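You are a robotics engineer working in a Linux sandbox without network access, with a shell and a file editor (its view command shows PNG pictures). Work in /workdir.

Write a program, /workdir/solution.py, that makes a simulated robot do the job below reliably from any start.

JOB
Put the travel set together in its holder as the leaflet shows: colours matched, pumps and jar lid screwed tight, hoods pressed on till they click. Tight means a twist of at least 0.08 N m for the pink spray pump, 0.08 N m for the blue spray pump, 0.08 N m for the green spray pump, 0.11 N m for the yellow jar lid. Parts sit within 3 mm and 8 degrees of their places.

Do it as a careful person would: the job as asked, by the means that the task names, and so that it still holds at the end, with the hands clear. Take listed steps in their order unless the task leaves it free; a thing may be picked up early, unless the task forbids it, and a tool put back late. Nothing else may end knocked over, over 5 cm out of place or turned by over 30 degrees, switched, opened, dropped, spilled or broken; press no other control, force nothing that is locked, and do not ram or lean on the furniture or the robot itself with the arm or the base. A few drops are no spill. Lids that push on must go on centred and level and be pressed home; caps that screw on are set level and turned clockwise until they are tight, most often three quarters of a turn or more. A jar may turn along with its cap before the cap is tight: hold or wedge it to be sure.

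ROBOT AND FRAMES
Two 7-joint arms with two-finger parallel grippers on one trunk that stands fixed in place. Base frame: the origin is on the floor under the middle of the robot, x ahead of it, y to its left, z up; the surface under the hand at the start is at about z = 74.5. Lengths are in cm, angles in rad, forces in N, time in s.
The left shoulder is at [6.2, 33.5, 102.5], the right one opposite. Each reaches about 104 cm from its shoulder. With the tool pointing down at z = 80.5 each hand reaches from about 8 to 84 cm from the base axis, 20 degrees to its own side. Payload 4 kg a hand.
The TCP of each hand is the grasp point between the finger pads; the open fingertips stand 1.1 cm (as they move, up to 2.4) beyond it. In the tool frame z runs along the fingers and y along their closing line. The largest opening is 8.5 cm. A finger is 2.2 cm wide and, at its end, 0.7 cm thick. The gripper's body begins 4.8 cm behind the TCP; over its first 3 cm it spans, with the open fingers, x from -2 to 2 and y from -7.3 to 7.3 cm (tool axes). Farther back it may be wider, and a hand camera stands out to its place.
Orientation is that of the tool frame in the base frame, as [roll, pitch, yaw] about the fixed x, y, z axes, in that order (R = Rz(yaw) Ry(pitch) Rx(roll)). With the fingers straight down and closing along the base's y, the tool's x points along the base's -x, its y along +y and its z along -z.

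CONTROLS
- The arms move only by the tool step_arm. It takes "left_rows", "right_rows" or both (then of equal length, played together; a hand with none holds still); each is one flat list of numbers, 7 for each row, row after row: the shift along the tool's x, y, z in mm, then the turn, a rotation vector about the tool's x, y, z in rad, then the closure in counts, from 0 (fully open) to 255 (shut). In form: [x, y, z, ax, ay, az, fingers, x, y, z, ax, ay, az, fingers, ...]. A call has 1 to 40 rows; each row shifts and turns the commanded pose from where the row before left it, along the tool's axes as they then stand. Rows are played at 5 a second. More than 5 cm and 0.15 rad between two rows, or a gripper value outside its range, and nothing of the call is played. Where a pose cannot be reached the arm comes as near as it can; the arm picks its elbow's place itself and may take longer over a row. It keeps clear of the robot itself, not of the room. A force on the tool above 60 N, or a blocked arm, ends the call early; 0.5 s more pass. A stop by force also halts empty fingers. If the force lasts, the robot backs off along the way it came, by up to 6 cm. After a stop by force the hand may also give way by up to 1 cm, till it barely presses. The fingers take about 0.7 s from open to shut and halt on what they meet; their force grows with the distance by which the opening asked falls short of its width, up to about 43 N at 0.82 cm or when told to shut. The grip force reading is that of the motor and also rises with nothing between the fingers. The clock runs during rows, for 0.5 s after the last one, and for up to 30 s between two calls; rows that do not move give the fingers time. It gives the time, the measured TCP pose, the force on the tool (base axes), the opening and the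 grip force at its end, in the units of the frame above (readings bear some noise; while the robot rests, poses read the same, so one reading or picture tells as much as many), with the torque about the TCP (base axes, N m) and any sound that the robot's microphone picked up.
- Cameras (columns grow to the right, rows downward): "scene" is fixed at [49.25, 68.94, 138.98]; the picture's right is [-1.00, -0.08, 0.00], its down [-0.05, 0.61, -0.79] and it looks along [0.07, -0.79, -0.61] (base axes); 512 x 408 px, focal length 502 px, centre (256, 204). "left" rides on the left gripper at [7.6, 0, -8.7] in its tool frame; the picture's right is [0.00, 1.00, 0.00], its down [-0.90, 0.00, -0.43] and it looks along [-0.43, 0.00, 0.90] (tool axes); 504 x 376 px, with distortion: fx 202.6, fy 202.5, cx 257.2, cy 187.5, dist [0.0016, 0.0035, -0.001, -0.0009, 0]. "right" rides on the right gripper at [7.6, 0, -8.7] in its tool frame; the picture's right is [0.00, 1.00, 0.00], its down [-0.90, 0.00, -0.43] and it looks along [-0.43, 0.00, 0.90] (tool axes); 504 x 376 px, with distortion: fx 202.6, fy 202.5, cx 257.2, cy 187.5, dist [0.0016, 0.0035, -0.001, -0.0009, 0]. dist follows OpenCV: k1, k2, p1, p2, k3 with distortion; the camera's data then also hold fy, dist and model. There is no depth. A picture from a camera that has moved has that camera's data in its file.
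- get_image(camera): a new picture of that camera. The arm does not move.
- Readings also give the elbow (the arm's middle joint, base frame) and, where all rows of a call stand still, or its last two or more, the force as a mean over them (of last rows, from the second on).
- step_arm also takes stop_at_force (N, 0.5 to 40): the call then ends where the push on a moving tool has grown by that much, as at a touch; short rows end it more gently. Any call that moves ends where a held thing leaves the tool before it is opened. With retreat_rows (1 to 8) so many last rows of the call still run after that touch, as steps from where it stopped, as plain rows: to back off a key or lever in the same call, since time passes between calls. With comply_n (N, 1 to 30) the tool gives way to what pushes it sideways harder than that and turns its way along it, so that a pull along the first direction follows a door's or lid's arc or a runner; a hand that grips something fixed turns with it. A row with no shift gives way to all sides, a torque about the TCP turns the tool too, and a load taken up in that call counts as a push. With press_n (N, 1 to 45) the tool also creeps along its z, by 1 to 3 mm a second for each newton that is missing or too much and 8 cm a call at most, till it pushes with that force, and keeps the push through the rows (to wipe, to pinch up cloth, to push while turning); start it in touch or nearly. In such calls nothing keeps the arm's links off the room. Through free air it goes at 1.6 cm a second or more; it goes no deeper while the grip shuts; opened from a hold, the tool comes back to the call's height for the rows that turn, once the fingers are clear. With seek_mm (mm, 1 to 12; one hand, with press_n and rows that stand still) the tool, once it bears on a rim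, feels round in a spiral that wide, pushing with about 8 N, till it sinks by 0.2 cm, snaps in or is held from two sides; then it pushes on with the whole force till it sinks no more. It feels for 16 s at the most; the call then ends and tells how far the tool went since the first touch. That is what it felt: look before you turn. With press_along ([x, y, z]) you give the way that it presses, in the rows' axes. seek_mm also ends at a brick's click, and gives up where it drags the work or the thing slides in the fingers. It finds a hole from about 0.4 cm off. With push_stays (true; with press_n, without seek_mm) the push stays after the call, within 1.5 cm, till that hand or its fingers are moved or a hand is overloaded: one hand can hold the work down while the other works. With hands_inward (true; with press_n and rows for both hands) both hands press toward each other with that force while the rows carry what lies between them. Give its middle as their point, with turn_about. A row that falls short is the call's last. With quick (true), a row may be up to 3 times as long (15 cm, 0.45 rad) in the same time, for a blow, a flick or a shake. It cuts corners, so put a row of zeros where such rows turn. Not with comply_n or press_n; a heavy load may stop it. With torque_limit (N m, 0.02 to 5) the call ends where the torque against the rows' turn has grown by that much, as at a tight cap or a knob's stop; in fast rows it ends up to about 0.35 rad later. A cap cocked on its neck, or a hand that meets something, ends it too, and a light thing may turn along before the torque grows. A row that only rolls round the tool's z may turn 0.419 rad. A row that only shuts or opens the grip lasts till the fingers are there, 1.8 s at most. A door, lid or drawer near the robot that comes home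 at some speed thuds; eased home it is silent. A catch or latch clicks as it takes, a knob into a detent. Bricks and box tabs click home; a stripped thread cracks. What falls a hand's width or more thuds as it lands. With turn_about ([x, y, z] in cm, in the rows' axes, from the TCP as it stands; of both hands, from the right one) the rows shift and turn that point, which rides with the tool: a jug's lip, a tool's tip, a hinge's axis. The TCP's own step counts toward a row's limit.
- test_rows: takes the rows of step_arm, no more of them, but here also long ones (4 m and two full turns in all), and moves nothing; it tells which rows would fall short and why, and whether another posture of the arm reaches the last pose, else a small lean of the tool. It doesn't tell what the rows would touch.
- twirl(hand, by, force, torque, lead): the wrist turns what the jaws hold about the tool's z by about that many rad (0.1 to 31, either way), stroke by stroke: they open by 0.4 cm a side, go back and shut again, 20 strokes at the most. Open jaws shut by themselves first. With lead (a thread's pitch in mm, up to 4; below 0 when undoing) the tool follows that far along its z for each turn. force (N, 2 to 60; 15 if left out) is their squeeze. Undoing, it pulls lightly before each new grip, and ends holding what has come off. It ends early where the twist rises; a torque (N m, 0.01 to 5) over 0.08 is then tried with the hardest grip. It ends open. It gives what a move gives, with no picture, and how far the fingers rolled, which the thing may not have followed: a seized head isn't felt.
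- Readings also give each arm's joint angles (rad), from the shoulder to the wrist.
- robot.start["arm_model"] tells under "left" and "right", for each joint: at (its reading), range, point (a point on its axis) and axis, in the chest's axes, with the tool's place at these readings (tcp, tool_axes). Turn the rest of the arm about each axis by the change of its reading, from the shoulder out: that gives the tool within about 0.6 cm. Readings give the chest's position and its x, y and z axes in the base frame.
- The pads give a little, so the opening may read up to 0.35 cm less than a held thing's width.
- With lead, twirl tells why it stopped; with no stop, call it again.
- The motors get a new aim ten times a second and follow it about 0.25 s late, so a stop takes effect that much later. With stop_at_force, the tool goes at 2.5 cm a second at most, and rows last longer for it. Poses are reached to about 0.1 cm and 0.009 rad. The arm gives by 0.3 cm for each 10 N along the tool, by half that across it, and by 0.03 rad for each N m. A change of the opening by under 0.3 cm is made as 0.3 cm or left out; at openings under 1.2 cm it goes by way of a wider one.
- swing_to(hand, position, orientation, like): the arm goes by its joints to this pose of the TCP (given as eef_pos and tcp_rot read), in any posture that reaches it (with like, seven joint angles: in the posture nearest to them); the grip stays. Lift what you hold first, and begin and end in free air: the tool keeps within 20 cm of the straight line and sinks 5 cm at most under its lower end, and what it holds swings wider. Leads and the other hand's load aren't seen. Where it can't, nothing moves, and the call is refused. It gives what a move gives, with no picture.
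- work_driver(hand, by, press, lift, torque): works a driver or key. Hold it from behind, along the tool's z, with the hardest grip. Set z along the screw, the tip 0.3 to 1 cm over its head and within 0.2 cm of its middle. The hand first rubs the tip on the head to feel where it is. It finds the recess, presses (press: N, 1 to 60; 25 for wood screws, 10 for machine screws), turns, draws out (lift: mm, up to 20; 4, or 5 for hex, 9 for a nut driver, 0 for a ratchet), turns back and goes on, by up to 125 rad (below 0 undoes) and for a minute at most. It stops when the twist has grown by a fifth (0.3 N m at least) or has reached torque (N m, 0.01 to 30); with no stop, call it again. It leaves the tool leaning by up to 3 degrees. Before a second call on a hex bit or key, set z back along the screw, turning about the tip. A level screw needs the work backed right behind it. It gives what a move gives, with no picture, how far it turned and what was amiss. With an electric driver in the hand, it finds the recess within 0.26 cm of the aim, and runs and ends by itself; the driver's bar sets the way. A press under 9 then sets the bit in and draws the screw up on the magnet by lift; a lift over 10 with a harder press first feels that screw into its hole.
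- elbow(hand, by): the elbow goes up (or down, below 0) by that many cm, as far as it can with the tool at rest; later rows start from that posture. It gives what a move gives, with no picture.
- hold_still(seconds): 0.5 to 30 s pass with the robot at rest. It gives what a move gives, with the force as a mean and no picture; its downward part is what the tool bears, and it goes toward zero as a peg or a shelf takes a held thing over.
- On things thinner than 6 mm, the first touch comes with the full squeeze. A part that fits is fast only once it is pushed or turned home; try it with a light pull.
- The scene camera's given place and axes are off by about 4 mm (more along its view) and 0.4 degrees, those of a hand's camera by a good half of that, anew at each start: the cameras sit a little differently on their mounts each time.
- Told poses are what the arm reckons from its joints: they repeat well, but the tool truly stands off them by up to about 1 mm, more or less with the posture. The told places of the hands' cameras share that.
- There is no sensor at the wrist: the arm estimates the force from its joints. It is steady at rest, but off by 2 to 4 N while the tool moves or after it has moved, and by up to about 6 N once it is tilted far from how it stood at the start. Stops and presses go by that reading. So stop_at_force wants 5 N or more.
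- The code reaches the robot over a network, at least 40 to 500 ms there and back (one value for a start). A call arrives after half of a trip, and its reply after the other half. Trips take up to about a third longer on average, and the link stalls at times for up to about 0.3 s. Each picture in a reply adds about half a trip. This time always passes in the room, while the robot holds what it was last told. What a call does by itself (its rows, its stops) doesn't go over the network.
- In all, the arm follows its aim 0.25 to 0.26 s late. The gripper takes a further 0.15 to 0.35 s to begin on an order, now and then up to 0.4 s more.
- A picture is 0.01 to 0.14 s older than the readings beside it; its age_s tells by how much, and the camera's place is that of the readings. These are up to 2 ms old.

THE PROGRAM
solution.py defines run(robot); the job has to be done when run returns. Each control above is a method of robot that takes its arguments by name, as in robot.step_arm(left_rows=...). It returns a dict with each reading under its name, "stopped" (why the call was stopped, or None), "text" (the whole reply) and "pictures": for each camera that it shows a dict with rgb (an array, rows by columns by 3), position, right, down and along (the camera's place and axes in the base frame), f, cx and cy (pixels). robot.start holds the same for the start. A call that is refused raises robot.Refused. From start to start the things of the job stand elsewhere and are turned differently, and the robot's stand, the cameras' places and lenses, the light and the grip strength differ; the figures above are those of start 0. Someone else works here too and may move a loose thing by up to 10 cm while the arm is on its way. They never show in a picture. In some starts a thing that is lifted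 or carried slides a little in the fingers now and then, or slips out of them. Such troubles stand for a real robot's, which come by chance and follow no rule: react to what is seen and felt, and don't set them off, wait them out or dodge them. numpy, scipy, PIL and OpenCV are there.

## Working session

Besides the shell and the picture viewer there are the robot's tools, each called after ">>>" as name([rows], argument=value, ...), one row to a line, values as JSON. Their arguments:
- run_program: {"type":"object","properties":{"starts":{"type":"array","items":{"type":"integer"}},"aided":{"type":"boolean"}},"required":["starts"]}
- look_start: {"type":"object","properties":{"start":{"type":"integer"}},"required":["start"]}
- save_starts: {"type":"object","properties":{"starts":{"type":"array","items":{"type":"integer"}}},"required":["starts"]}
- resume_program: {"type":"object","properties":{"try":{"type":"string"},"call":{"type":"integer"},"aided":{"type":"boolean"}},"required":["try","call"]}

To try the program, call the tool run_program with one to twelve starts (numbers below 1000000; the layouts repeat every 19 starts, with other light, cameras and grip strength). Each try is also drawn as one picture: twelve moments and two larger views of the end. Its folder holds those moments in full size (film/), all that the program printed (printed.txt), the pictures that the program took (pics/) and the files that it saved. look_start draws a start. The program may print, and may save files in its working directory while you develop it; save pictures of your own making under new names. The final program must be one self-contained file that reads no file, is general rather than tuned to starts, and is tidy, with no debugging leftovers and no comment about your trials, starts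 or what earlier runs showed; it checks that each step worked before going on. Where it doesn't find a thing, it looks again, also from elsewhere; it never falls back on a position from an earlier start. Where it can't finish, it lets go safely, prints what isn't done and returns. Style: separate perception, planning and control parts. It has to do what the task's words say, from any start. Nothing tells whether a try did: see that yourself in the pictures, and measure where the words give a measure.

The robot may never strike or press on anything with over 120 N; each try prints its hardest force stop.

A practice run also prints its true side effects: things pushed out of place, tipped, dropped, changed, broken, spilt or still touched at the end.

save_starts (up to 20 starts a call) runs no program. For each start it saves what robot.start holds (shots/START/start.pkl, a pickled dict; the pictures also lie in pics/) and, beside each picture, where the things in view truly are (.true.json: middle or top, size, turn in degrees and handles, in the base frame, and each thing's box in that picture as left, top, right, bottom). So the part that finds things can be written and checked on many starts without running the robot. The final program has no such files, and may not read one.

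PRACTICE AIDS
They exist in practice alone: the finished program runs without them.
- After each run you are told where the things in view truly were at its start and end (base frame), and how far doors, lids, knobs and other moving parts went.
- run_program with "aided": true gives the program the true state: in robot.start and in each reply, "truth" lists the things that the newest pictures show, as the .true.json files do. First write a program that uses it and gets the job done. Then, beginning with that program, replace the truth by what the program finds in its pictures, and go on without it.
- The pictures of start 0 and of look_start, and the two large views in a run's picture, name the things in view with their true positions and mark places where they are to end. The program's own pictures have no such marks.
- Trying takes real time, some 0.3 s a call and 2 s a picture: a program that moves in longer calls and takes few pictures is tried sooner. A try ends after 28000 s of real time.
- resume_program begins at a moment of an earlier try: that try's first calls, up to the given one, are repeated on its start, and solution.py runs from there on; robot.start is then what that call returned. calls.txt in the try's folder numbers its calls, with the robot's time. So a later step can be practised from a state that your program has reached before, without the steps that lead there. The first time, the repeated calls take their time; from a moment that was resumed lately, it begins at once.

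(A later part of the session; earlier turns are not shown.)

```bash
cd /workdir && cat src/c3_scene.py src/d1_kin.py
```

```text
# ======================================================================== perception: the scene

TABLE_HEIGHT = 74.5
GRID_STEP = 0.5
GRID = np.stack(np.meshgrid(np.arange(12, 85, GRID_STEP), np.arange(-75, 75, GRID_STEP), indexing="ij"), -1)
LEAFLET_LEAN, LEAFLET_WIDTH, LEAFLET_LENGTH = np.radians(36), 42.0, 33.0
TOWEL_HEIGHT = 6.5

LEVEL_TURNS = np.array([rot(Z * a) for a in spread(np.pi, 0.07)])
RESTING_TURNS = np.array([rot(Z * a) @ rot(Y * tip) for a in spread(np.pi, 0.2)
                          for tip in (0, 0, 1.2, np.pi / 2, np.pi / 2, 1.95, np.pi)])


@dataclass(eq=False)
class Thing:
    """Something on the table. Its pose is None while it is not known where it is."""

    name: str
    kind: str
    paint: int
    model: Model
    pose: Pose = None
    last_seen: np.ndarray = None
    seat: "Thing" = None
    in_seat: Pose = None
    fastened: bool = False

    @property
    def is_part(self):
        return self.kind not in ("holder", "board")

    @property
    def is_square(self):
        return self.kind in ("bottle", "jar")

    @property
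    def centre(self):
        return self.pose.apply(self.model.anchor)

    def flipped(self, pose):
        """The pose with the two ends of the coloured portion exchanged."""
        turn = rot(X * np.pi)
        return pose @ Pose(turn, self.model.anchor - turn @ self.model.anchor)


def make_things():
    things = [Thing("holder", "holder", BLUE, Model(holder_shape())),
              Thing("pump rack", "board", WOOD, Model(rack_shape(), 1.0)),
              Thing("bottle board", "board", WOOD, Model(board_shape(), 1.0))]
    things[0].model.anchor = np.array([POCKETS[BLUE], -2.8, HOLDER_TOP])
    kinds = [("bottle", bottle_shape, (PINK, BLUE, GREEN)), ("jar", jar_shape, (YELLOW,)),
             ("pump", pump_shape, (PINK, BLUE, GREEN)), ("hood", hood_shape, (PINK, BLUE, GREEN)),
             ("lid", lid_shape, (YELLOW,))]
    return things + [Thing(f"{COLOUR_NAMES[paint]} {kind}", kind, paint, Model(shape(paint)))
                     for kind, shape, paints in kinds for paint in paints]


def plan_votes(views, maps, height):
    """The mean of per-view maps over a level plane, where the views see it."""
    points = np.dstack([GRID, np.full(GRID.shape[:2], height)])
    total, count = 0.0, 0.7
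    for view, values in zip(views, maps):
        pixels = view.project(points)
        total = total + sample(values.astype(np.float32), pixels)
        count = count + (view.paints_at(pixels) != NOTHING)
    return total / count


def feature_points(views):
    """Points in space whose looks match between two views."""
    sift, matcher, points = cv2.SIFT_create(800), cv2.BFMatcher(), [np.empty((0, 3))]
    found = [(view,) + sift.detectAndCompute(view.rgb, (view.paints != NOTHING).view(np.uint8))
             for view in views]
    for (a, a_keys, a_looks), (b, b_keys, b_looks) in itertools.combinations(found, 2):
        if min(len(a_keys), len(b_keys)) < 2:
            continue
        pairs = [(a_keys[m.queryIdx].pt, b_keys[m.trainIdx].pt)
                 for m, second in matcher.knnMatch(a_looks, b_looks, k=2) if m.distance < 0.9 * second.distance]
        pairs = np.reshape(pairs, (-1, 2, 2))
        first, second, base = a.rays(pairs[:, 0]), b.rays(pairs[:, 1]), b.pose.p - a.pose.p
        across = np.cross(first, second)
        ranges = (np.cross(base, second) * across).sum(1) / np.maximum((across ** 2).sum(1), 1e-9)
        good = (np.abs(unit(across) @ base) < 0.4) & (np.linalg.norm(across, axis=1) > 0.15) & (ranges > 8)
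        points.append((a.pose.p + ranges[:, None] * first)[good])
    return np.vstack(points)


def find_leaflet(views, table):
    """The leaning card behind the things, as a (shape, pose) pair, or None."""
    points = feature_points(views)
    points = points[(points[:, 2] > table + 3) & (points[:, 2] < table + 28) & (points[:, 0] > 50)]
    best, chosen = 0.0, np.zeros(len(points), bool)
    for yaw in spread(1.1, 0.01) if len(points) else ():
        feet = points @ heading(yaw) - (points[:, 2] - table) * np.tan(LEAFLET_LEAN)
        close = np.abs(feet[:, None] - feet) < 0.5
        if close.sum(1).max() > chosen.sum():
            best, chosen = yaw, close[close.sum(1).argmax()]
    if chosen.sum() < 12:
        return None
    turn = rot(Z * best) @ rot(Y * LEAFLET_LEAN)
    depth, side, _ = ((points[chosen] - table * Z) @ turn).T
    first, last = np.percentile(side, (2, 98))
    width = max(last - first, 2 * LEAFLET_WIDTH - (last - first))
    card = Shape([box((0, 3), about((first + last) / 2, width), (-2, LEAFLET_LENGTH), WHITE)])
    return card, Pose(turn, table * Z + heading(best) * np.median(depth) / np.cos(LEAFLET_LEAN))


def find_towel(views, table):
    """Columns that fill the space in which all views see the towel's colour, or None."""
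    maps, heights, filled = [view.paints == TEAL for view in views], 0, True
    for level in np.arange(0.5, TOWEL_HEIGHT):
        filled = filled & (plan_votes(views, maps, table + level) > 0.5)
        heights = heights + filled
    heights = cv2.resize(heights.astype(np.float32), None, fx=0.2, fy=0.2, interpolation=cv2.INTER_AREA)
    columns = [drum(1.5, (0, heights[i, j]), TEAL, *(GRID[0, 0] + GRID_STEP * (5 * np.array([i, j]) + 2)))
               for i, j in np.argwhere(heights > 1)]
    return (Shape(columns), Pose(p=table * Z)) if columns else None


class Scene:
    """What is known of the things on the table, kept up to date from the hands' views."""

    FOUND = 0.85

    def __init__(self):
        self.things = make_things()
        self.holder = self.things[0]
        self.table = TABLE_HEIGHT
        self.leaflet = self.towel = None
        self.random = np.random.default_rng(0)

    def part(self, kind, paint):
        return next(thing for thing in self.things if (thing.kind, thing.paint) == (kind, paint))

    def bodies(self, *without):
        known = [(t.model.shape, t.pose) for t in self.things if t.pose is not None and t not in without]
        return known + ([self.leaflet] if self.leaflet else [])

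    def ground_at(self, point):
        """The height of the table or of the board at this place."""
        for thing in self.things:
            if thing.kind == "board" and thing.pose is not None:
                if np.all(np.abs(thing.pose.local(point)[:2]) < thing.model.shape.high[:2]):
                    return self.table + BOARD_TOP
        return self.table

    def put(self, thing, pose):
        """Records a thing's pose (None: unknown). What is seated on it goes along."""
        thing.pose = pose
        if pose is not None:
            thing.last_seen = thing.centre
        for rider in self.things:
            if rider.seat is thing:
                self.put(rider, pose and pose @ rider.in_seat)

    def seat(self, thing, seat, pose):
        """Records that a thing sits on another at this pose, or with None for a seat that it is loose."""
        thing.seat, thing.in_seat = seat, seat and seat.pose.inverse() @ pose
        self.put(thing, pose)

    def base_of(self, part):
        kind = FITS[part.kind].base
        return self.holder if kind == "holder" else self.part(kind, part.paint)

    def goal(self, part):
        """The pose in which a part comes to rest when it is set on its base."""
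        base, fit = self.base_of(part), FITS[part.kind]
        foot = base.pose.apply(X * POCKETS[part.paint]) if base is self.holder else base.pose.p
        return Pose(self.holder.pose.R, foot + Z * fit.set_at)

    def views_of(self, point, views, most=6):
        showing = [view for view in views if view.sees(point)]
        return sorted(showing, key=lambda view: -view.scale_at(point))[:most]

    def rate(self, thing, pose, views):
        """How well the views bear out a pose: about 1.5 for a right one, under 1 for a wrong one."""
        coloured, plain, _ = edge_support(thing.model, pose, views, self.bodies(thing))
        return coloured + plain

    def seeds(self, thing, views):
        """Places where the views show the thing's colour and nothing known accounts for it."""
        cues, peaks = [(thing.paint, (1.3, 2.2, 3.2, 5.5, 6.3), 0.4)], []
        if thing.kind == "jar":
            cues.append((HOLE, (4.3, 5.1), 0.8))
        elif not thing.is_part:
            cues = [(WOOD, (BOARD_TOP,), 5.0) if thing.kind == "board" else (BLUE, (HOLDER_TOP,), 0.4)]
        for paint, heights, blur in cues:
            maps = [self.unexplained(view, paint, thing) for view in views]
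            votes = np.array([cv2.GaussianBlur(plan_votes(views, maps, self.table + height), (0, 0), blur / GRID_STEP)
                              for height in heights])
            best = votes.max(0)
            tops = np.argwhere((best >= cv2.dilate(best, np.ones((9, 9)))) & (best > 0.1))
            for i, j in sorted(tops, key=lambda top: -best[tuple(top)])[:5]:
                height = heights[votes[:, i, j].argmax()] - 1.8 * (paint == HOLE)
                peaks.append(np.append(GRID[i, j], self.table + height))
        return peaks

    def unexplained(self, view, paint, thing):
        if paint == HOLE:
            marked = (view.hollows(thing.model.opening * view.scale_at(view.pose.p * (1, 1, 0) + self.table * Z)) > 0)
            marked &= view.paints != NOTHING
        else:
            marked = view.paints == paint
        pixels = np.argwhere(marked)[:, ::-1]
        bodies = [body for body in self.bodies(thing) if paint in body[0].paint and body is not self.leaflet]
        for shift in ((0, 0), (2, 0), (-2, 0), (0, 2), (0, -2)) if bodies else ():
            taken = cast(bodies, view.pose.p, view.rays(pixels + shift))[1] == paint
            marked[pixels[taken, 1], pixels[taken, 0]] = False
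            pixels = pixels[~taken]
        if self.leaflet:
            depths = cast([self.leaflet], view.pose.p, view.rays(pixels))[0]
            on_card = view.pose.p[2] + np.minimum(depths, 999) * view.rays(pixels)[:, 2] > self.table + 2
            marked[pixels[on_card, 1], pixels[on_card, 0]] = False
        return marked

    def search(self, thing, views, near):
        """The best (rating, pose) of a thing near a place."""
        model, others, views = thing.model, self.bodies(thing), self.views_of(near, views)
        if not views:
            return 0.0, None
        evidence = Evidence(model, views, others, near, model.shape.radius + 3, self.table)
        if thing.is_part:
            poses = climb(evidence, RESTING_TURNS, near, 1.2, 0.35, self.random)
        else:
            near = np.append(near[:2], self.table + model.anchor[2])
            poses = climb(evidence, LEVEL_TURNS, near, (X + Y) * model.step * 3, Z * 0.1, self.random)
        distinct = []
        for pose in poses:
            column = 2 if thing.is_part else 0
            if len(distinct) < 3 and all(p.R[:, column] @ pose.R[:, column] < 0.94 for p in distinct):
                distinct.append(pose)
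        if thing.is_square:
            distinct.append(thing.flipped(distinct[0]))
        results = [self.polish(thing, pose, views) for pose in distinct]
        areas = evidence(np.array([pose.R for _, pose in results]), np.array([pose.p for _, pose in results]))
        shares = np.clip(areas / model.visible_area, -1, 1.2)
        return max(((rating + 0.5 * (share - 0.8), pose) for (rating, pose), share in zip(results, shares)),
                   key=lambda result: result[0])

    def polish(self, thing, pose, views):
        """Refines a pose; a thing that seems to rest squarely on its ground is taken to do so."""
        model, others = thing.model, self.bodies(thing)
        pose = refine(model, pose, views, others, FREE if thing.is_part else FLAT)
        rating, settled = self.rate(thing, pose, views), self.settled(thing, pose)
        if settled is not None:
            settled = refine(model, settled, views, others, FLAT, reaches=(3, 2.5, 2))
            settled_rating = self.rate(thing, settled, views)
            if settled_rating > rating - 0.12:
                return max(rating, settled_rating), settled
        return rating, pose

    def settled(self, thing, pose):
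        """The nearest pose that lies or stands squarely on the ground, if one is near."""
        if not thing.is_part:
            return None
        anchor, shape = thing.model.anchor, thing.model.shape
        up = pose.R[2]
        if thing.is_square or abs(up[2]) > 0.7:
            level = np.sign(up) * (np.abs(up) == np.abs(up).max())
        else:
            level = unit(up * (1, 1, 0))
        turn, centre = pose.R @ turn_onto(level, up), pose.apply(anchor)
        below = {1: anchor[2] - shape.low[2], -1: shape.high[2] - anchor[2], 0: shape.high[0]}[round(level[2])]
        height = self.ground_at(centre) + below
        if angle_between(level, up) > 0.25 or abs(centre[2] - height) > 0.35:
            return None
        return Pose(turn, np.append(centre[:2], height) - turn @ anchor)

    def find(self, things, views):
        """Looks for lost things in the views. Of rivals for one spot the best rated gets it."""
        for paint in dict.fromkeys(thing.paint for thing in things):
            lost = [thing for thing in things if thing.paint == paint and thing.pose is None and not thing.seat]
            options = [(*self.search(thing, views, seed), thing, seed)
                       for thing in lost for seed in self.seeds(thing, views)]
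            while options:
                rating, pose, thing, _ = max(options, key=lambda option: option[0])
                if rating < self.FOUND - 0.25 * (thing.kind == "board"):
                    break
                self.put(thing, pose)
                reach = thing.model.shape.radius + 3
                options = [(*self.search(other, views, seed), other, seed)
                           if np.linalg.norm(seed - thing.centre) < reach else (score, found, other, seed)
                           for score, found, other, seed in options if other is not thing]

    def take_stock(self, views):
        """Finds everything from views of the whole table."""
        self.leaflet, self.towel = find_leaflet(views, self.table), find_towel(views, self.table)
        self.find([thing for thing in self.things if not thing.is_part], views)
        self.find([thing for thing in self.things if thing.is_part], views)

    def review(self, views):
        """Checks the loose things that close views show, and looks in them for the lost ones."""
        for thing in self.things:
            if thing.pose is None or thing.seat or thing.kind == "board":
                continue
            close = [view for view in self.views_of(thing.centre, views) if view.scale_at(thing.centre) > 5.5]
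            expected, share = presence(thing.model, thing.pose, close, self.bodies(thing))
            if len(close) > 1 and expected > 150:
                rating, pose = self.polish(thing, thing.pose, close) if share > 0.4 else (0.0, None)
                self.put(thing, pose if rating > self.FOUND else None)
        self.find(self.things, views)

    def pinpoint(self, thing, views):
        """Fits a loose part afresh in views taken around it. Tells whether it is there."""
        near = thing.centre
        rating, pose = max(self.polish(thing, thing.pose, views), self.search(thing, views, near),
                           key=lambda result: result[0])
        self.put(thing, None)
        for rival in self.things:
            if rival.paint == thing.paint and rival.is_part and not rival.seat and rival is not thing:
                rival_rating, rival_pose = self.search(rival, views, near)
                if rival_rating > max(rating + 0.1, self.FOUND) and (
                        pose is None or np.linalg.norm(rival_pose.apply(rival.model.anchor) - near) < 1.2):
                    self.put(rival, rival_pose)
                    return False
        if rating > self.FOUND:
            self.put(thing, self.open_end_down(thing, pose, views) if thing.kind in ("hood", "lid") else pose)
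        return thing.pose is not None

    def open_end_down(self, thing, pose, views):
        """Of a cap's two poses with the same outline, the one whose open end is the dark one."""
        pose = pose if pose.axis[2] > 0 else thing.flipped(pose)
        bottom, top = (end_brightness(thing.model, pose, views, self.bodies(thing), end) for end in (False, True))
        limit = 0.62 if pose.axis[2] > 0.7 else 0.45
        return thing.flipped(pose) if (limit if top is None else top) < (bottom or limit) else pose

    def calibrate(self, views):
        """Corrects the cameras' told poses so that their views of the holder agree."""
        cameras = list(dict.fromkeys(view.camera for view in views))
        self.holder.pose = refine(self.holder.model, self.holder.pose, views, self.bodies(self.holder), FLAT,
                                  calibrate=cameras, reaches=(6, 5, 4, 3, 3, 2.5, 2, 2))
# ======================================================================== planning: reach

class Kinematics:
    """The arm as a ball shoulder, a hinged elbow and a ball wrist."""

    SWIVELS = np.radians(np.arange(-70, 71, 5))

    def __init__(self, model, chest):
        points, axes = chest.apply(model["point"]), np.array(model["axis"]) @ chest.R.T
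        self.limits = np.array(model["range"])
        self.shoulder = points[1]
        self.outward = np.sign(self.shoulder[1])
        self.upper = np.linalg.norm(points[3] - points[1])
        self.fore = np.linalg.norm(points[5] - points[3])
        self.hand = np.linalg.norm(chest.apply(model["tcp"]) - points[5])
        self.signs, R = np.ones(7), np.eye(3)
        for i, reading in enumerate(model["at"]):
            own = Y if i % 2 else Z
            self.signs[i] = np.sign(axes[i] @ (R @ own))
            R = R @ rot(own * self.signs[i] * reading)
        self.mount = R.T @ chest.R @ np.array(model["tool_axes"]).T

    def forward(self, joints):
        R, p = np.eye(3), self.shoulder.copy()
        for i, length in enumerate((0, self.upper, 0, self.fore, 0, self.hand, 0)):
            R = R @ rot((Y if i % 2 else Z) * self.signs[i] * joints[i])
            p += length * R[:, 2]
        return Pose(R @ self.mount, p)

    def drawn_in(self, pose, least, most):
        """The pose moved level till the wrist is between these distances from the shoulder."""
        reach = pose.p - self.hand * pose.axis - self.shoulder
        span = np.clip(np.linalg.norm(reach), least, most)
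        level = reach * (1, 1, 0)
        return pose.shifted(unit(level) * np.sqrt(max(span ** 2 - reach[2] ** 2, 0)) - level)

    def span(self, pose):
        return float(np.linalg.norm(pose.p - self.hand * pose.axis - self.shoulder))

    def roll_between(self, start, end):
        """How far the tool rolls about its own z while the joints go straight from start to end."""
        turns = [self.forward(joints).R for joints in np.linspace(start, end, 20)]
        return sum(rotvec(a.T @ b)[2] for a, b in zip(turns, turns[1:]))

    def solve(self, pose):
        """Joint angles for a tool pose and a cost for their comfort; None and inf if out of reach."""
        wrist = pose.p - self.hand * pose.axis
        span = np.linalg.norm(wrist - self.shoulder)
        if not 27.0 < span < self.upper + self.fore - 1.0:
            return None, np.inf
        line = (wrist - self.shoulder) / span
        up = unit(Z - line * line[2])
        out = np.cross(up, line) * self.outward
        along = (self.upper ** 2 - self.fore ** 2 + span ** 2) / (2 * span)
        radial = np.outer(np.cos(self.SWIVELS), up) + np.outer(np.sin(self.SWIVELS), out)
        upper = unit(along * line + np.sqrt(self.upper ** 2 - along ** 2) * radial)
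        fore = unit(span * line - self.upper * upper)
        hand = np.broadcast_to(pose.axis, fore.shape)
        hinges = [unit(np.cross(a, b)) for a, b in ((Z, upper), (upper, fore), (fore, hand))]
        flange_y = (pose.R @ self.mount.T)[:, 1]

        def twist(a, b, about):
            return np.arctan2((np.cross(a, b) * about).sum(-1), (a * b).sum(-1))

        def bend(a, b):
            return np.arccos(np.clip((a * b).sum(-1), -1, 1))

        joints = self.signs * np.column_stack([
            twist(Y, hinges[0], Z), bend(Z, upper), twist(hinges[0], hinges[1], upper),
            bend(upper, fore), twist(hinges[1], hinges[2], fore), bend(fore, hand),
            twist(hinges[2], flange_y, hand)])
        behind = np.abs(joints[:, 0]) > np.pi / 2
        joints[behind, 1] *= -1
        for i in (0, 2):
            joints[behind, i] -= np.pi * np.sign(joints[behind, i])
        margin = np.minimum(joints - self.limits[:, 0], self.limits[:, 1] - joints)[:, 3:]
        cost = 2 * (self.SWIVELS - 0.15) ** 2 + (10 * np.maximum(0.4 - margin, 0) ** 2).sum(1)
        cost += 0.1 * max(span - (self.upper + self.fore - 4), 0) ** 2
        valid = (margin.min(1) > 0.08) & (joints[:, 5] > 0.2)
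        if not valid.any():
            return None, np.inf
        best = np.argmin(np.where(valid, cost, np.inf))
        return joints[best], float(cost[best])
```

```bash
cd /workdir && cat src/d2_space.py src/d3_grasp.py
```

```text
# ======================================================================== planning: free space

CRUISE = 13.5
CAMERA_MOUNT = np.array([7.6, 0.0, -8.7])
HAND_OUTLINE = np.vstack([hand_shape(gap).skin(5.0) for gap in (0.0, 8.5)])


@functools.lru_cache(maxsize=None)
def hand_points(*gaps):
    """Points all over the hand at each of these openings, in the tool frame."""
    return np.unique(np.vstack([hand_shape(gap).skin(0.4) for gap in gaps]).round(2), axis=0)


class Terrain:
    """The heights of all that stands on the table, widened by several margins.

    A hand that is above them can come straight down to its pose and go straight up again. The towel
    may be brushed, and so counts only for the wider margins; a cap's own base only for the narrowest.
    """

    STEP, CORNER, SIZE = 0.15, np.array([10.0, -75.0]), np.array([640, 1000])
    MARGINS = np.array([0.15, 0.3, 0.5, 0.8, 1.3])
    PENALTIES = np.array([np.inf, 5.0, 2.0, 0.8, 0.3])

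    def __init__(self, scene, part):
        base = part if part.is_square else scene.base_of(part)
        firm = self.heights(scene.table, scene.bodies(part))
        soft = self.heights(scene.table, scene.bodies(part, base) + ([scene.towel] if scene.towel else []))
        self.levels = np.dstack([self.widened(soft if i else firm, margin) for i, margin in enumerate(self.MARGINS)])

    def cells(self, points):
        return np.clip(np.rint((points[..., :2] - self.CORNER) / self.STEP), 0, self.SIZE - 1).astype(int)

    def heights(self, table, bodies):
        heights = np.full(self.SIZE, table, np.float32)
        for shape, pose in bodies:
            for piece in (Shape([solid]) for solid, flat in zip(shape.solids, shape.flat) if not flat):
                corners = self.cells(pose.apply(list(itertools.product(*zip(piece.low, piece.high)))))
                cells = pixel_grid(corners.min(0), np.ptp(corners, axis=0) + 1)
                spots = np.column_stack([self.CORNER + cells * self.STEP, np.full(len(cells), table)])
                eye = spots.mean(0) + 1e4 * Z
                rays = unit(spots - eye)
                tops = eye[2] + piece.cast(pose.local(eye), rays @ pose.R)[0] * rays[:, 2]
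                heights[tuple(cells.T)] = np.maximum(heights[tuple(cells.T)], tops)
        return heights

    def widened(self, heights, margin):
        span = np.arange(-int(margin / self.STEP + 0.3), int(margin / self.STEP + 0.3) + 1) * self.STEP
        return cv2.dilate(heights, (np.hypot(span, span[:, None]) < margin + 0.07).astype(np.uint8))

    def penalty(self, tool, points):
        """A cost for how near the hand comes to things; only the fingertips may come close from above."""
        spots = tool.apply(points)
        room = 0.1 + np.clip((1 - points[:, 2:]) / 4, 0, 1) * self.MARGINS
        return self.PENALTIES[(spots[:, 2:] - room < self.levels[tuple(self.cells(spots).T)]).any(0)].sum()

    def relief(self, point, radius):
        """The lowest and the highest height around a point."""
        low, high = self.cells(point - radius), self.cells(point + radius) + 1
        patch = self.levels[low[0]:high[0], low[1]:high[1], 1]
        return patch.min(), patch.max()


def outline_with(part, held):
    """The outermost points of the hand and of a part in it."""
    return np.vstack([HAND_OUTLINE, held.apply(part.model.outline)])


def cruising(scene, tool, outline=HAND_OUTLINE):
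    """The pose raised till the outline is above all things and clear of the leaflet."""
    spots = tool.apply(outline)
    rise = max(scene.table + CRUISE - spots[:, 2].min(), 0.0)
    while scene.leaflet and scene.leaflet[0].distance(scene.leaflet[1].local(spots + Z * rise)).min() < 2.0:
        rise += 1.0
    return tool.shifted(Z * rise)


def routes(scene, kinematics, joints, start, goal, outline):
    """Paths between two cruising poses, rolling the tool either way round; the likelier one first."""
    swing = rotvec(turn_onto(start.axis, goal.axis))
    roll, final = rotvec((rot(swing) @ start.R).T @ goal.R)[2], kinematics.solve(goal)[0]
    expected = roll if final is None else kinematics.roll_between(joints, final)
    spans = [kinematics.span(start), kinematics.span(goal)]
    for total in sorted(roll + 2 * np.pi * np.arange(-1, 2), key=lambda total: abs(total - expected))[:2]:
        line = (Pose(rot(swing * share) @ start.R, start.p + share * (goal.p - start.p)).rolled(total * share)
                for share in np.linspace(0, 1, 50)[1:-1])
        yield [start] + [cruising(scene, kinematics.drawn_in(cruising(scene, pose, outline), min(spans + [35]),
                                                             max(spans + [68])), outline) for pose in line] + [goal]


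def paced(path, stride, swing):
    """A path in even steps of no more than a stride (cm) and a swing (rad), without its start."""
    lengths = [max(np.divide(a.gap_to(b), (stride, swing)).max(), 1e-6) for a, b in zip(path, path[1:])]
    marks = np.concatenate([[0], np.cumsum(lengths)])
    places = np.interp(np.linspace(0, marks[-1], int(marks[-1]) + 2)[1:-1], marks, np.arange(len(marks)))
    return [path[int(place)].toward(path[int(place) + 1], place % 1) for place in places] + [path[-1]]


def survey_poses(side, offset):
    """Tool poses from which one hand (side 1: left, -1: right) sees its half of the table."""
    stations = [(180, -25, 42, 32), (180, 0, 40, 42), (200, 0, 43, 16), (200, -25, 46, 4),
                (270, 0, 54, 4), (0, 0, 58, 32), (70, 0, 46, 50)]
    return [Pose(pointing_down(side * np.radians(yaw), np.radians(lean)),
                 np.array([x, side * y, TABLE_HEIGHT + 27]) + offset) for yaw, lean, x, y in stations]


def viewpoints(scene, hand, thing, point, count, distance):
    """Tool poses that show a point, where a thing is or belongs, from well spread directions."""
    others, options = scene.bodies(thing), []
    targets = point + 0.8 * np.vstack([circle(1.0, 1.0), Z])
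    for yaw, (nearer, lean) in itertools.product(spread(np.pi, 0.26), ((0, 0), (4, 0), (8, 0), (-5, 0.25), (6, -0.25))):
        tool = cruising(scene, Pose(pointing_down(yaw, lean), point + (distance - nearer) * heading(yaw)))
        joints, cost = hand.kinematics.solve(tool)
        if joints is not None:
            rays = targets - tool.apply(CAMERA_MOUNT)
            depths = cast(others, tool.apply(CAMERA_MOUNT), unit(rays))[0]
            hidden = np.mean(depths < np.linalg.norm(rays, axis=1) - 1.0)
            cost += 4 * hidden + 0.1 * abs(nearer) + 2 * abs(lean) + 0.1 * abs(joints[6] - hand.joints[6])
            options.append((cost + 0.3 * scene.random.random(), yaw, joints[6], tool))
    chosen = []
    while options and len(chosen) < count:
        chosen.append(min(options, key=lambda option: option[0] + sum(
            2.5 * max(2 * np.pi / (count + 0.5) - angle_between(heading(option[1]), heading(other[1])), 0)
            for other in chosen)))
        options = [option for option in options if option[1] != chosen[-1][1]]
    chosen.sort(key=lambda option: option[2])
    if chosen and abs(chosen[0][2] - hand.joints[6]) > abs(chosen[-1][2] - hand.joints[6]):
        chosen.reverse()
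    return [option[3] for option in chosen]
# ======================================================================== planning: grasps

MOST_TILT = np.radians(62)
MOST_SLANT = 0.6
RELEASE_MARGIN = 0.9
STAND_OFF = 3.5


@dataclass(frozen=True, eq=False)
class Grip:
    """A way to hold a part: its pose in the tool frame, its width there, and how poor a hold that is."""

    held: Pose
    width: float
    cost: float = 0.0


@dataclass
class Transfer:
    """A planned move of a part. Without a resting pose it goes to its place in the set."""

    hand: "Hand"
    grip: Grip
    tool: Pose
    opening: float
    cost: float
    rest: Pose = None


def make_grip(part, section, lean, height, depth, offset=0.0, roll=0.0):
    """The grip on one solid of a part, the fingertips a depth past the axis at a height; None if it is none."""
    shape = part.model.shape
    width, axes = 2 * shape.half[section, 0], pointing_down(roll, lean)
    held = Pose(axes, Z * height + axes @ (offset, 0, depth - fingertip(width))).inverse()
    levels = shape.centre[section, 2] + np.linspace(-1, 1, 30) * shape.half[section, 2]
    across, _, along = held.apply(np.outer(levels, Z)).T
    cover = np.clip(np.minimum(fingertip(width) - along, 1.1 - np.abs(across)) / 0.5, 0, 1)
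    contact, (across, _, along) = cover.mean() * np.ptp(levels), held.apply(part.model.outline).T
    if contact < 0.35 or np.any((along < -2.6) & (np.abs(across) < 2.3)):
        return None
    wider = [solid for solid, half in zip(shape.solids, shape.half) if 2 * half[0] > width + 0.01]
    if wider and not part.is_square and Shape(wider).distance(held.local(hand_points(width))).min() < 0.3:
        return None
    return Grip(held, width, 2.5 / min(contact, 1.8) + 0.8 * abs(lean) + 2.5 * (section > 0) + 1.5 * (offset != 0))


def grips(part, random):
    """Ways to hold a part, best first: regular ones on its main body, and random ones for tight spots."""
    shape = part.model.shape
    found = [make_grip(part, 0, *values) for values in itertools.product(
        np.radians(np.arange(-165, 181, 15)), FITS[part.kind].pinch_heights, (0.25, 0.5, 0.9))]
    for section in random.integers(0, 1 if part.is_square else len(shape.solids), 1500):
        reach = shape.half[section, 2] + 0.5
        found.append(make_grip(
            part, section, random.uniform(-np.pi, np.pi), shape.centre[section, 2] + random.uniform(-reach, reach),
            random.uniform(0.2, 0.9), random.uniform(-0.6, 0.6), 0 if part.is_square else random.uniform(-0.13, 0.13)))
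    return sorted(filter(None, found), key=lambda grip: grip.cost)


def rolled_variants(part, pose):
    """The poses in which a part looks the same as in this one; of a round part, one has its y level."""
    if part.is_square:
        return [pose.rolled(angle) for angle in np.arange(4) * np.pi / 2]
    level = np.arctan2(pose.R[2, 1], pose.R[2, 0])
    return [pose.rolled(level + angle) for angle in np.arange(24) * np.pi / 12]


def stood_off(tool):
    """The tool drawn back from a grip, as steeply as the pads can slide along the part."""
    return tool.shifted(STAND_OFF * unit(Z - tool.R[2, 1] * tool.R[:, 1]))


def centred(part, held, width):
    """A part's pose in the tool frame once the fingers have shut on it and set it straight between them."""
    across = held.R[1] * (1, 1, 0)
    if part.is_square:
        across *= np.abs(across) == np.abs(across).max()
    turn, pinch = held.R @ turn_onto(unit(across), held.R[1]), Z * held.local(Z * fingertip(width))[2]
    return Pose(turn, held.apply(pinch) * (1, 0, 1) - turn @ pinch)


class Planner:
    """Plans how the hands take, set down, turn and press one part, with all else as it now stands.

    Costs get some random spread, so that another try after a setback goes another way.
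    """

    def __init__(self, scene, hands, part, spread):
        self.scene, self.hands, self.part, self.fit = scene, hands, part, FITS[part.kind]
        self.terrain, self.spread, self.known = Terrain(scene, part), spread, {}

    def posture(self, hand, tool, outline=HAND_OUTLINE):
        """The cost for the arm of a tool pose that is reached straight from above."""
        cost = hand.kinematics.solve(tool)[1] + angle_between(tool.axis, -Z) ** 4
        if cost < np.inf:
            cost += 0.5 * hand.kinematics.solve(cruising(self.scene, tool, outline))[1]
        return cost + self.spread * self.scene.random.random()

    def room(self, grip, pose, margins, overrun):
        """The (cost, pose, opening) for each look-alike of a part's pose at which the hand fits around it."""
        options, in_part = [], grip.held.inverse()
        for variant in rolled_variants(self.part, pose):
            tool, fitting = (variant @ in_part).shifted(-Z * overrun), []
            slant = abs(tool.R[2, 1])
            for margin in margins if tool.axis[2] < -np.cos(MOST_TILT) and slant < MOST_SLANT else ():
                points = hand_points(grip.width, grip.width + margin)
                cost = self.terrain.penalty(tool, points)
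                if cost < np.inf and slant > 0.05:
                    cost = max(cost, self.terrain.penalty(stood_off(tool), points))
                if cost == np.inf:
                    break
                fitting.append((cost + 1.0 / margin + 4 * slant, variant, grip.width + margin))
            options += sorted(fitting, key=lambda option: option[0])[:1]
        return options

    def best_pose(self, hand, grip, pose, seating=False):
        """The best (cost, pose, opening) for a hand to take or leave the part there, or to seat it."""
        if (grip, pose) not in self.known:
            self.known[grip, pose] = (self.room(grip, pose, (RELEASE_MARGIN,), self.fit.overrun) if seating
                                      else self.room(grip, pose, (0.7, 1.2, 1.9), 0.0))
        if (hand, grip, pose) not in self.known:
            outline, in_part = outline_with(self.part, grip.held), grip.held.inverse()
            options = [(cost + self.posture(hand, variant @ in_part, outline), variant, opening)
                       for cost, variant, opening in self.known[grip, pose]]
            self.known[hand, grip, pose] = min([(np.inf, None, None)] + options, key=lambda option: option[0])
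        return self.known[hand, grip, pose]

    def transfer(self, grips, start, end, seating, limit):
        """The best way under a cost limit to take the part at one pose and leave it at another, or None."""
        best = None
        for grip, hand in itertools.product(grips, self.hands):
            if grip.cost + 2.0 > limit:
                break
            cost = grip.cost
            for pose, seats in sorted([(start, False), (end, seating)], key=lambda s: (grip, s[0]) not in self.known):
                cost += self.best_pose(hand, grip, pose, seats)[0] if cost < limit else 0
            if cost < limit:
                _, variant, opening = self.best_pose(hand, grip, start)
                best, limit = Transfer(hand, grip, variant @ grip.held.inverse(), opening, cost), cost - 0.7
        return best

    def plan(self):
        """A transfer straight to the part's place or else to a free spot from which there is one."""
        ways, start, goal = grips(self.part, self.scene.random), self.part.pose, self.scene.goal(self.part)
        direct = self.transfer(ways, start, goal, True, 30)
        if direct and direct.cost < 11 + 3 * self.spread:
            return direct
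        for rest in self.resting_poses():
            first = self.transfer(ways, start, rest, False, direct.cost - 3 if direct else 30)
            if first and self.transfer(ways, rest, goal, True, 11 + 3 * self.spread):
                first.rest = rest
                return first
        return direct

    def free_spots(self, count):
        """Level, empty places among the things on the table, those handiest for both arms first."""
        known = np.array([t.last_seen[:2] for t in self.scene.things if t.last_seen is not None], np.float32)
        area, spots = cv2.convexHull(known), []
        for spot in GRID[::4, ::4].reshape(-1, 2):
            inside = cv2.pointPolygonTest(area, tuple(spot), True)
            if inside > -1:
                low, high = self.terrain.relief(spot, 1.0 + self.part.model.shape.radius)
                crowding = self.terrain.relief(spot, 9.0)[1] - low
                cost = 0.1 * np.linalg.norm(spot - (48, 0)) + 0.3 * crowding - 0.3 * min(inside, 5)
                if high - low < 0.1 and low < self.scene.table + BOARD_TOP + 0.1:
                    spots.append((cost + self.spread * self.scene.random.random(), np.append(spot, low)))
        chosen = []
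        for _, spot in sorted(spots, key=lambda entry: entry[0]):
            if len(chosen) < count and all(np.linalg.norm(spot - other) > 8 for other in chosen):
                chosen.append(spot)
        return chosen

    def resting_poses(self):
        """Poses in which the part stands or lies at a free spot; a lid on its rim leans the right way."""
        model = self.part.model
        tips = {"pump": [np.pi / 2], "lid": [0.0, 1.4]}.get(self.part.kind, [0.0, np.pi / 2])
        for tip, spot in itertools.product(tips, self.free_spots(3)):
            for yaw in (np.pi, -2.4, 2.4, -1.6, 1.6, -0.8, 0.8, 0.0)[:8 if tip else 2]:
                turn = rot(Z * yaw) @ rot(Y * tip)
                yield Pose(turn, spot - (turn @ model.shape.middle) * (1, 1, 0) - Z * (model.outline @ turn[2]).min())

    def upright_tools(self, tip_height, *gaps):
        """For each hand, the (cost, pose, joints) of the tool above the seated part at yaws all round."""
        place = self.part.pose.p * (1, 1, 0) + Z * (tip_height + fingertip(gaps[0]))
        tools = [Pose(pointing_down(yaw), place) for yaw in -spread(np.pi, np.radians(5))]
        costs = [self.terrain.penalty(tool, hand_points(*gaps)) for tool in tools]
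        return {hand: [(cost + self.posture(hand, tool), tool, hand.kinematics.solve(tool)[0])
                       for cost, tool in zip(costs, tools)] for hand in self.hands}

    def stroke(self):
        """The hand, the first pose and the angle of the best clockwise stroke on the seated cap, or None."""
        width, options = self.part.model.shape.width, []
        height = self.part.seat.pose.p[2] + self.fit.home_at + 0.6
        for hand, ring in self.upright_tools(height, width, width + RELEASE_MARGIN).items():
            for first in range(len(ring)):
                worst, tool, joints = ring[first]
                for steps in range(1, 31):
                    cost, _, following = ring[(first + steps) % len(ring)]
                    if max(worst, cost) == np.inf or abs(following[6] - joints[6]) > 0.6:
                        break
                    worst, joints = max(worst, cost), following
                    options.append((worst + 30 / steps, hand, tool, steps * np.radians(5)))
        return min(options, key=lambda option: option[0])[1:] if options else None

    def pressing(self):
        """The hand and the pose in which shut fingertips rest on top of the seated part, or None."""
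        top = self.part.pose.p[2] + self.part.model.shape.high[2]
        options = [(cost + 0.1 * abs(joints[6] - hand.joints[6]), hand, tool)
                   for hand, ring in self.upright_tools(top, 0.0).items() for cost, tool, joints in ring if cost < np.inf]
        return min(options, key=lambda option: option[0])[1:] if options else None
```

```bash
cd /workdir && for f in dev/pl.py dev/show.py dev/ov.py dev/sc.py dev/data.py dev/view.py dev/arm0.py dev/collect.py dev/mk.sh; do echo "#### $f"; cat $f; done; ls runs | tail -40
```

```text
#### dev/pl.py
import sys,time,pickle; sys.path.insert(0,'dev')
from ov import *
G=build('a','b','c','d'); globals().update(G)
np.set_printoptions(suppress=True,linewidth=200,precision=1)
class H:
    def __init__(s,st,side):
        s.side=side; s.kinematics=Kinematics(st['arm_model'][side],Pose(np.array(st['chest axes']).T,st['chest position'])); s.joints=np.array(st[side+'_joint angles'])
def load(s):
    P,(lf,tw)=pickle.load(open(f'tmp/scene{s}.pkl','rb')); S=Scene()
    for t,p in zip(S.things,P): S.put(t,Pose(*p))
    S.leaflet,S.towel=[x and (Shape(list(x[0])),Pose(x[1],x[2])) for x in(lf,tw)]
    st=pickle.load(open(f'shots/{s}/start.pkl','rb'))
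    return S,[H(st,'left'),H(st,'right')]
def desc(t): return f'tilt {np.degrees(angle_between(t.axis,-Z)):.0f} yaw {np.degrees(t.yaw):.0f}'
if __name__=='__main__':
  for s in map(int,sys.argv[1:]):
    S,hands=load(s); print('==',s)
    for part in [t for t in S.things if t.is_part]:
        t0=time.time(); pl=Planner(S,hands,part,0.0); t1=time.time(); tr=pl.plan(); t2=time.time()
        o=f'{part.name:13s} ptilt {np.degrees(angle_between(part.pose.axis,Z)):3.0f} {t1-t0:.1f} {t2-t1:.1f} '
        goal=S.goal(part)
        if tr is None: o+='NO PLAN'
        else:
            w=tr.grip.width; held=centred(part,tr.tool.inverse()@part.pose,w); c,v,_=pl.best_pose(tr.hand,Grip(held,w),goal,True)
            tip=held.inverse().apply(Z*fingertip(w))
            o+=f'{tr.hand.side[0]} c{tr.cost:.1f} w{w:.1f}+{tr.opening-w:.1f} tip {np.hypot(*tip[:2]):.1f},{tip[2]:.2f} {desc(tr.tool)} sl {abs(tr.tool.R[2,1]):.2f} '+(f'RELAY {tr.rest.p} {tr.rest.axis}' if tr.rest else f'-> {c:.1f} {desc(v@held.inverse())}')
        S.seat(part,S.base_of(part),goal)
        if part.kind in('pump','lid'):
            k=Planner(S,hands,part,0).stroke(); o+=' | '+(f'{k[0].side} {np.degrees(k[1].yaw):.0f} by {np.degrees(k[2]):.0f}' if k else 'NO STROKE')
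        if part.kind=='hood':
            k=Planner(S,hands,part,0).pressing(); o+=' | '+(k[0].side if k else 'NO PRESS')
        S.seat(part,S.base_of(part),goal.shifted(Z*(pl.fit.home_at-pl.fit.set_at)))
        if tr is None or tr.cost>7 or tr.rest or 'NO' in o: print(o)
#### dev/show.py
import sys; sys.path.insert(0,'dev')
from sc import tname; from data import *; from view import *; from pl import *
ims=[]
for a in sys.argv[1:]:
    s,n=a.split(':'); s=int(s); S,hands=load(s); part=next(t for t in S.things if t.name==n.replace('_',' '))
    L=log(s); T=truth(L); V,cams=mkviews(G,[l for l in L if l['tag']==tname(T,part)])
    print(a,part.centre,part.pose.axis)
    for v in V[:3]: ims.append(overlay(G,v,part.model,part.pose,S.bodies(part),half=90,sc=2))
sheet(ims,'tmp/a.png',cols=3)
#### dev/ov.py
import sys; sys.path.insert(0,'/workdir/dev')
import glob
def build(*names):
    g={}
    for f in sorted(glob.glob('/workdir/src/*.py')):
        if not names or f.split('/')[-1][0] in names: exec(compile(open(f).read(),f,'exec'),g)
    return g
import numpy as np, cv2
PAL=np.array([[0,0,60],[200,200,200],[0,0,0],[60,60,60],[255,60,160],[0,80,255],[0,220,0],[255,255,0],[150,100,40],[0,170,170]],np.uint8)
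def mkviews(G,L,cams=None):
    cams=cams or {h:G['Camera']() for h in('left','right')}
    V=[]
    for l in L:
        h=l['cam']; r=l['read']
        if h=='scene': continue
        v=G['View'](l['pic'],cams[h],G['Pose'](G['Rotation'].from_euler('xyz',r[h+'_tcp_rot']).as_matrix(),r[h+'_eef_pos']),r[h+'_finger_gap'])
        v.tag=l['tag']; v.hand=h; V.append(v)
    return V,cams
def overlay(G,v,model,pose,others=(),half=45,sc=4,c=None):
    o=G['Outline'](model,pose,v,list(others),2.5)
    c=v.project(pose.apply(model.shape.middle) if c is None else c); x0,y0=np.clip(np.round(c).astype(int),0,[503,375])-half
    im=np.pad(v.rgb,((half+1,half+1),(half+1,half+1),(0,0)))[y0+half+1:y0+3*half+1,x0+half+1:x0+3*half+1]
    im=cv2.resize(im,None,fx=sc,fy=sc,interpolation=cv2.INTER_CUBIC)
    im=np.clip(im*(140/max(60,np.percentile(im,75))),0,255).astype(np.uint8)
    for p,s,k in zip(o.pixels,o.support(),o.paints):
        q=((p-[x0,y0]+0.5)*sc-0.5)*16
        cv2.circle(im,(int(q[0]),int(q[1])),10,(255,0,0) if s<0.4 else ((0,255,255) if k==1 else (255,255,255)),-1,cv2.LINE_AA,4)
    return im
def tpose(G,t): return G['Pose'](G['rot'](G['Z']*np.radians(t['yaw'])),np.r_[t['centre'][:2],t['foot_top_z'][0]])
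#### dev/sc.py
import sys,time; sys.path.insert(0,'dev')
from data import *; from view import *
from ov import *
G=build('a','b','c'); globals().update(G)
np.set_printoptions(suppress=True,linewidth=200,precision=1)
CAL=pickle.load(open('tmp/cal.pkl','rb'))
def tname(T,t): return next(n for n in T if n.split()[-1]==t.name.split()[-1] and (not t.is_part or n.split()[0]==t.name.split()[0]))
def err(T,t):
    if t.pose is None: return t.name+' LOST'
    tt=T[tname(T,t)]; e=np.linalg.norm(t.pose.apply(t.model.shape.middle)-tt['centre'])*10
    a=np.degrees(angle_between(t.pose.axis,Z))-tt['tilt']
    if t.kind in('hood','lid'): a=min(abs(a),abs(180-a-2*tt['tilt']))
    if not t.is_part: a=(np.degrees(t.pose.yaw)-tt['yaw']+180)%360-180; a=(a+90)%180-90 if 'bottle' in t.name else a
    return f"{t.name[0]}{t.name.split()[-1][:3]} {e:.0f}/{abs(a):.0f}"+(' ***' if e>6 or abs(a)>12 else '')
if __name__=='__main__':
  print([(t.name,round(t.model.visible_area,1)) for t in make_things()])
  for s in RUNS:
    L=log(s); T=truth(L); V,cams=mkviews(G,L[:8])
    for h in cams: cams[h].correction=Pose(*CAL[s,h])
    S=Scene(); t0=time.time(); S.take_stock(V)
    lf=T['travel set leaflet']
    if S.leaflet:
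        sh,P=S.leaflet; tl=P.local(lf['centre']); print(s,'leaflet',np.degrees(P.yaw).round(),lf['yaw']+90,tl,sh.low[1].round(1),sh.high[1].round(1),end=' ')
    else: print(s,'NO LEAFLET',end=' ')
    print('towel',len(S.towel[0].half) if S.towel else None,round(time.time()-t0,1))
    print('   ',' | '.join(err(T,t) for t in S.things))
#### dev/data.py
import pickle, glob
RUNS={3:'015',18:'015',2:'016',4:'016',8:'016',9:'016',17:'016',10:'016',13:'016',7:'016'}
def log(s): return pickle.load(open(f'/workdir/runs/{RUNS[s]}_start{s}/log.pkl','rb'))
def truth(L):
    T={}
    for l in L:
        for t in l['truth']: T[t['name']]=t
    return T
#### dev/view.py
import sys, pickle, numpy as np, cv2
from PIL import Image
def sheet(ims, out, cols=2, scale=1.0, labels=None):
    ims=[cv2.resize(np.ascontiguousarray(i),None,fx=scale,fy=scale,interpolation=cv2.INTER_CUBIC if scale>=1 else cv2.INTER_AREA) if scale!=1 else i.copy() for i in ims]
    H=max(i.shape[0] for i in ims); W=max(i.shape[1] for i in ims)
    rows=(len(ims)+cols-1)//cols
    S=np.zeros((rows*H,cols*W,3),np.uint8)
    for k,i in enumerate(ims):
        if i.ndim==2: i=np.dstack([i]*3)
        i=np.ascontiguousarray(i)
        if labels: cv2.putText(i,str(labels[k]),(3,14),cv2.FONT_HERSHEY_SIMPLEX,0.45,(255,255,0),1,cv2.LINE_AA)
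        S[k//cols*H:k//cols*H+i.shape[0],k%cols*W:k%cols*W+i.shape[1]]=i
    Image.fromarray(S).save(out)
def load(p): return np.array(Image.open(p).convert('RGB'))
if __name__=='__main__':
    out=sys.argv[1]; cols=int(sys.argv[2]); sc=float(sys.argv[3])
    sheet([load(p) for p in sys.argv[4:]],out,cols,sc,[p.split('/')[-1] for p in sys.argv[4:]])
#### dev/arm0.py
import pickle, time
def cnt(gap): return int(np.clip(round((8.5-gap)*30),0,255))
def tipz(gap): return -3.3+np.sqrt(5.75**2-(gap/2-0.57)**2)
LOG=[]
class Arm:
    def __init__(s,robot,name,state):
        s.r=robot; s.name=name; s.st=state; s.g=state.get('g_'+name,0)
        st=robot.start
        if 'arm_model' not in st: st=pickle.load(open('/workdir/shots/%d/start.pkl'%START,'rb'))
        s.kin=Kinematics(st['arm_model'][name],Pose(np.array(st['chest axes']).T,st['chest position']))
        if s.get('gripper_force')>20: s.g=255
        else: s.g=cnt(s.get('finger_gap'))
    def get(s,k): return s.st[s.name+'_'+k]
    @property
    def pose(s): return Pose(Rotation.from_euler('xyz',s.get('tcp_rot')).as_matrix(),s.get('eef_pos'))
    @property
    def q(s): return np.array(s.get('joint angles'))
    def call(s,name,**kw):
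        r=getattr(s.r,name)(**kw); s.st.update(r); return r
    def play(s,poses,**kw):
        rows=[]; cur=s.pose
        for P in poses:
            rows+=[float(v) for v in list(cur.local(P.p)*10)+list(rotvec(cur.R.T@P.R))+[s.g]]; cur=P
        for i in range(0,len(rows),280):
            r=s.call('step_arm',**{s.name+'_rows':rows[i:i+280]},**kw)
            if r['stopped'] or any('reach' in k for k in r): s.show(r,'STOP'); break
        return r
    def line(s,P,step=3.5,astep=0.13,**kw):
        c=s.pose; d,a=c.gap_to(P); n=int(max(1,np.ceil(d/step),np.ceil(a/astep)))
        return s.play([c.toward(P,(i+1)/n) for i in range(n)]+([] if kw else [P]),**kw)
    def travel(s,P,zmin=0,quick=False):
        sol=s.kin.solve(P)
        if sol is None: print('UNREACHABLE',s.name,P.p); return None
        q0,q1=s.q,sol[0]; c=s.pose
        tw=0; prev=s.kin.forward(q0)
        for t in np.linspace(0,1,25)[1:]:
            W=s.kin.forward(q0+(q1-q0)*t); tw+=rotvec(prev.R.T@W.R)[2]; prev=W
        sw=rotvec(turn_onto(c.axis,P.axis)); t0=rotvec((rot(sw)@c.R).T@P.R)[2]
        tw=t0+2*np.pi*np.round((tw-t0)/(2*np.pi))
        way=[]
        for t in np.linspace(0,1,150):
            W=Pose(rot(sw*t)@c.R@rot(Z*tw*t),c.p+(P.p-c.p)*t); W.p[2]=max(W.p[2],zmin); way.append(W)
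        way=[c.toward(way[0],t) for t in np.linspace(0,1,30)]+way+[way[-1].toward(P,t) for t in np.linspace(0,1,30)]
        out=[]; last=c; k=2.2 if quick else 1
        for a,b in zip(way,way[1:]):
            d,an=last.gap_to(b)
            if d>4.5*k or an>0.145*k: out.append(a); last=a
        r=s.play(out+[P,P],**({'quick':True} if quick else {}))
        d,a=s.pose.gap_to(P)
        if d>0.5 or a>0.03:
            print('travel short',s.name,round(d,2),round(a,3),s.q,np.round(q1,2))
            s.line(s.pose.shifted(Z*max(0,98-s.pose.p[2])))
            H=P.shifted(Z*max(0,98-P.p[2]))
            try:
                r=s.call('swing_to',hand=s.name,position=[float(v) for v in H.p],orientation=[float(v) for v in Rotation.from_matrix(P.R).as_euler('xyz')],like=[float(v) for v in q1])
                s.line(P)
            except s.r.Refused as e: print('refused',e)
        return r
    def grip(s,gap):
        s.g=cnt(gap); return s.call('step_arm',**{s.name+'_rows':[0,0,0,0,0,0,s.g]})
    def pic(s,tag='',cam=None):
        cam=cam or s.name
        r=s.r.get_image(camera=cam)
        LOG.append(dict(tag=tag,cam=cam,pic=r['pictures'][cam],truth=r.get('truth'),read={k:v for k,v in s.st.items() if k not in('pictures','truth','text','arm_model')}))
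        return r
    def show(s,r,tag=''):
        h=s.name
        extra={k[:40]:str(v)[:150] for k,v in r.items() if not k.startswith(('left_','right_','chest')) and k not in('text','truth','pictures','clock','stopped') and 'joints allow' not in k and v is not None}
        print(tag,'t',r['clock'],'p',r[h+'_eef_pos'],'F',r[h+'_force'],'Tz',r[h+'_torque'][2],'gap',r[h+'_finger_gap'],'gf',r[h+'_gripper_force'],extra or '')
    def tru(s,*keys,r=None,tag=''):
        r=r or s.pic(tag)
        for t in r['truth']:
            if any(all(k in t['name'].split() for k in kk.split()) for kk in keys): print('   T',t['name'],*[v for k,v in t.items() if k not in('size','box','name','foot_top_z')])
def arms(robot):
    st=dict(robot.start); return Arm(robot,'left',st),Arm(robot,'right',st)
def save(): pickle.dump(LOG,open('log.pkl','wb'))
def D(yaw,p,lean=0): return Pose(pointing_down(np.radians(yaw),np.radians(lean)),p)
def leanR(u,n,th):
    z=u*np.cos(th)-n*np.sin(th); x=u*np.sin(th)+n*np.cos(th); return np.column_stack([x,np.cross(z,x),z])
#### dev/collect.py
def views(A,c,z,tag,n=3,out=6,step=110):
    """n views round a target with a vertical tool, ordered for little wrist travel"""
    best=None
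    for y0 in range(0,360,15):
        for sg in(1,-1):
            Ps=[];cost=0;q=A.q
            for i in range(n):
                y=np.radians(y0+sg*step*i); got=None
                for o,ln in((out,0),(2,0),(-1,0),(12,12),(-2,-15),(8,-15)):
                    P=Pose(pointing_down(y,np.radians(ln)),np.r_[c[:2],z]+o*heading(y)); sol=A.kin.solve(P)
                    if sol and P.p[0]<72: got=sol; cost+=abs(o-out)*0.3+abs(ln)*0.1; break
                if not got: cost=None; break
                cost+=abs(got[0][6]-q[6])+got[1]; q=got[0]; Ps.append(P)
            if cost is not None and(best is None or cost<best[0]): best=(cost,Ps)
    if best is None: print('no views',tag,A.name); return False
    for P in best[1]: A.travel(P,quick=True); A.pic(tag)
    return True
def run(robot):
    L,R=arms(robot); t0=time.time()
    for A,s in((L,1),(R,-1)): A.travel(D(180,[40,s*42,102]),quick=True)
    for A,s in((L,1),(R,-1)):
        for y,p in((180,[40,s*42,102]),(180+s*20,[43,s*16,102]),(-s*90,[54,s*4,102]),(0,[58,s*32,102])):
            A.travel(D(y,p),quick=True); A.pic('survey')
        A.travel(D(0,[40,s*45,102]),quick=True)
    print('survey',L.st['clock'],time.time()-t0)
    T={}
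    for l in LOG:
        for t in l['truth']: T[t['name']]=t
    for A,s,names in((L,1,['bottle','jar','lid']),(R,-1,['pump','hood'])):
        c=np.array(T['travel set holder']['centre']); c[:2]+=4*unit(A.kin.shoulder-c)[:2]
        views(A,c,88.5,'travel set holder',n=4,out=3,step=80)
        for n,t in sorted(T.items(),key=lambda e:abs(e[1]['centre'][1])):
            if n.split()[-1] in names: views(A,np.array(t['centre']),88,n)
        A.pic('again'); A.travel(D(0,[40,s*45,102]),quick=True)
    print('end',L.st['clock'],time.time()-t0)
    save()
#### dev/mk.sh
#!/bin/bash
# usage: mk.sh exp.py
cd /workdir; cat src/a_common.py src/d1_kin.py dev/arm0.py $1 > solution.py
002_start0
003_start0
004_start0
005_start0
006_start0
007_start0
008_start0
009_start0
010_start0
011_start0
012_start0
013_start0
014_start0
015_start18
015_start3
016_start10
016_start13
016_start17
016_start2
016_start4
016_start7
016_start8
016_start9
```

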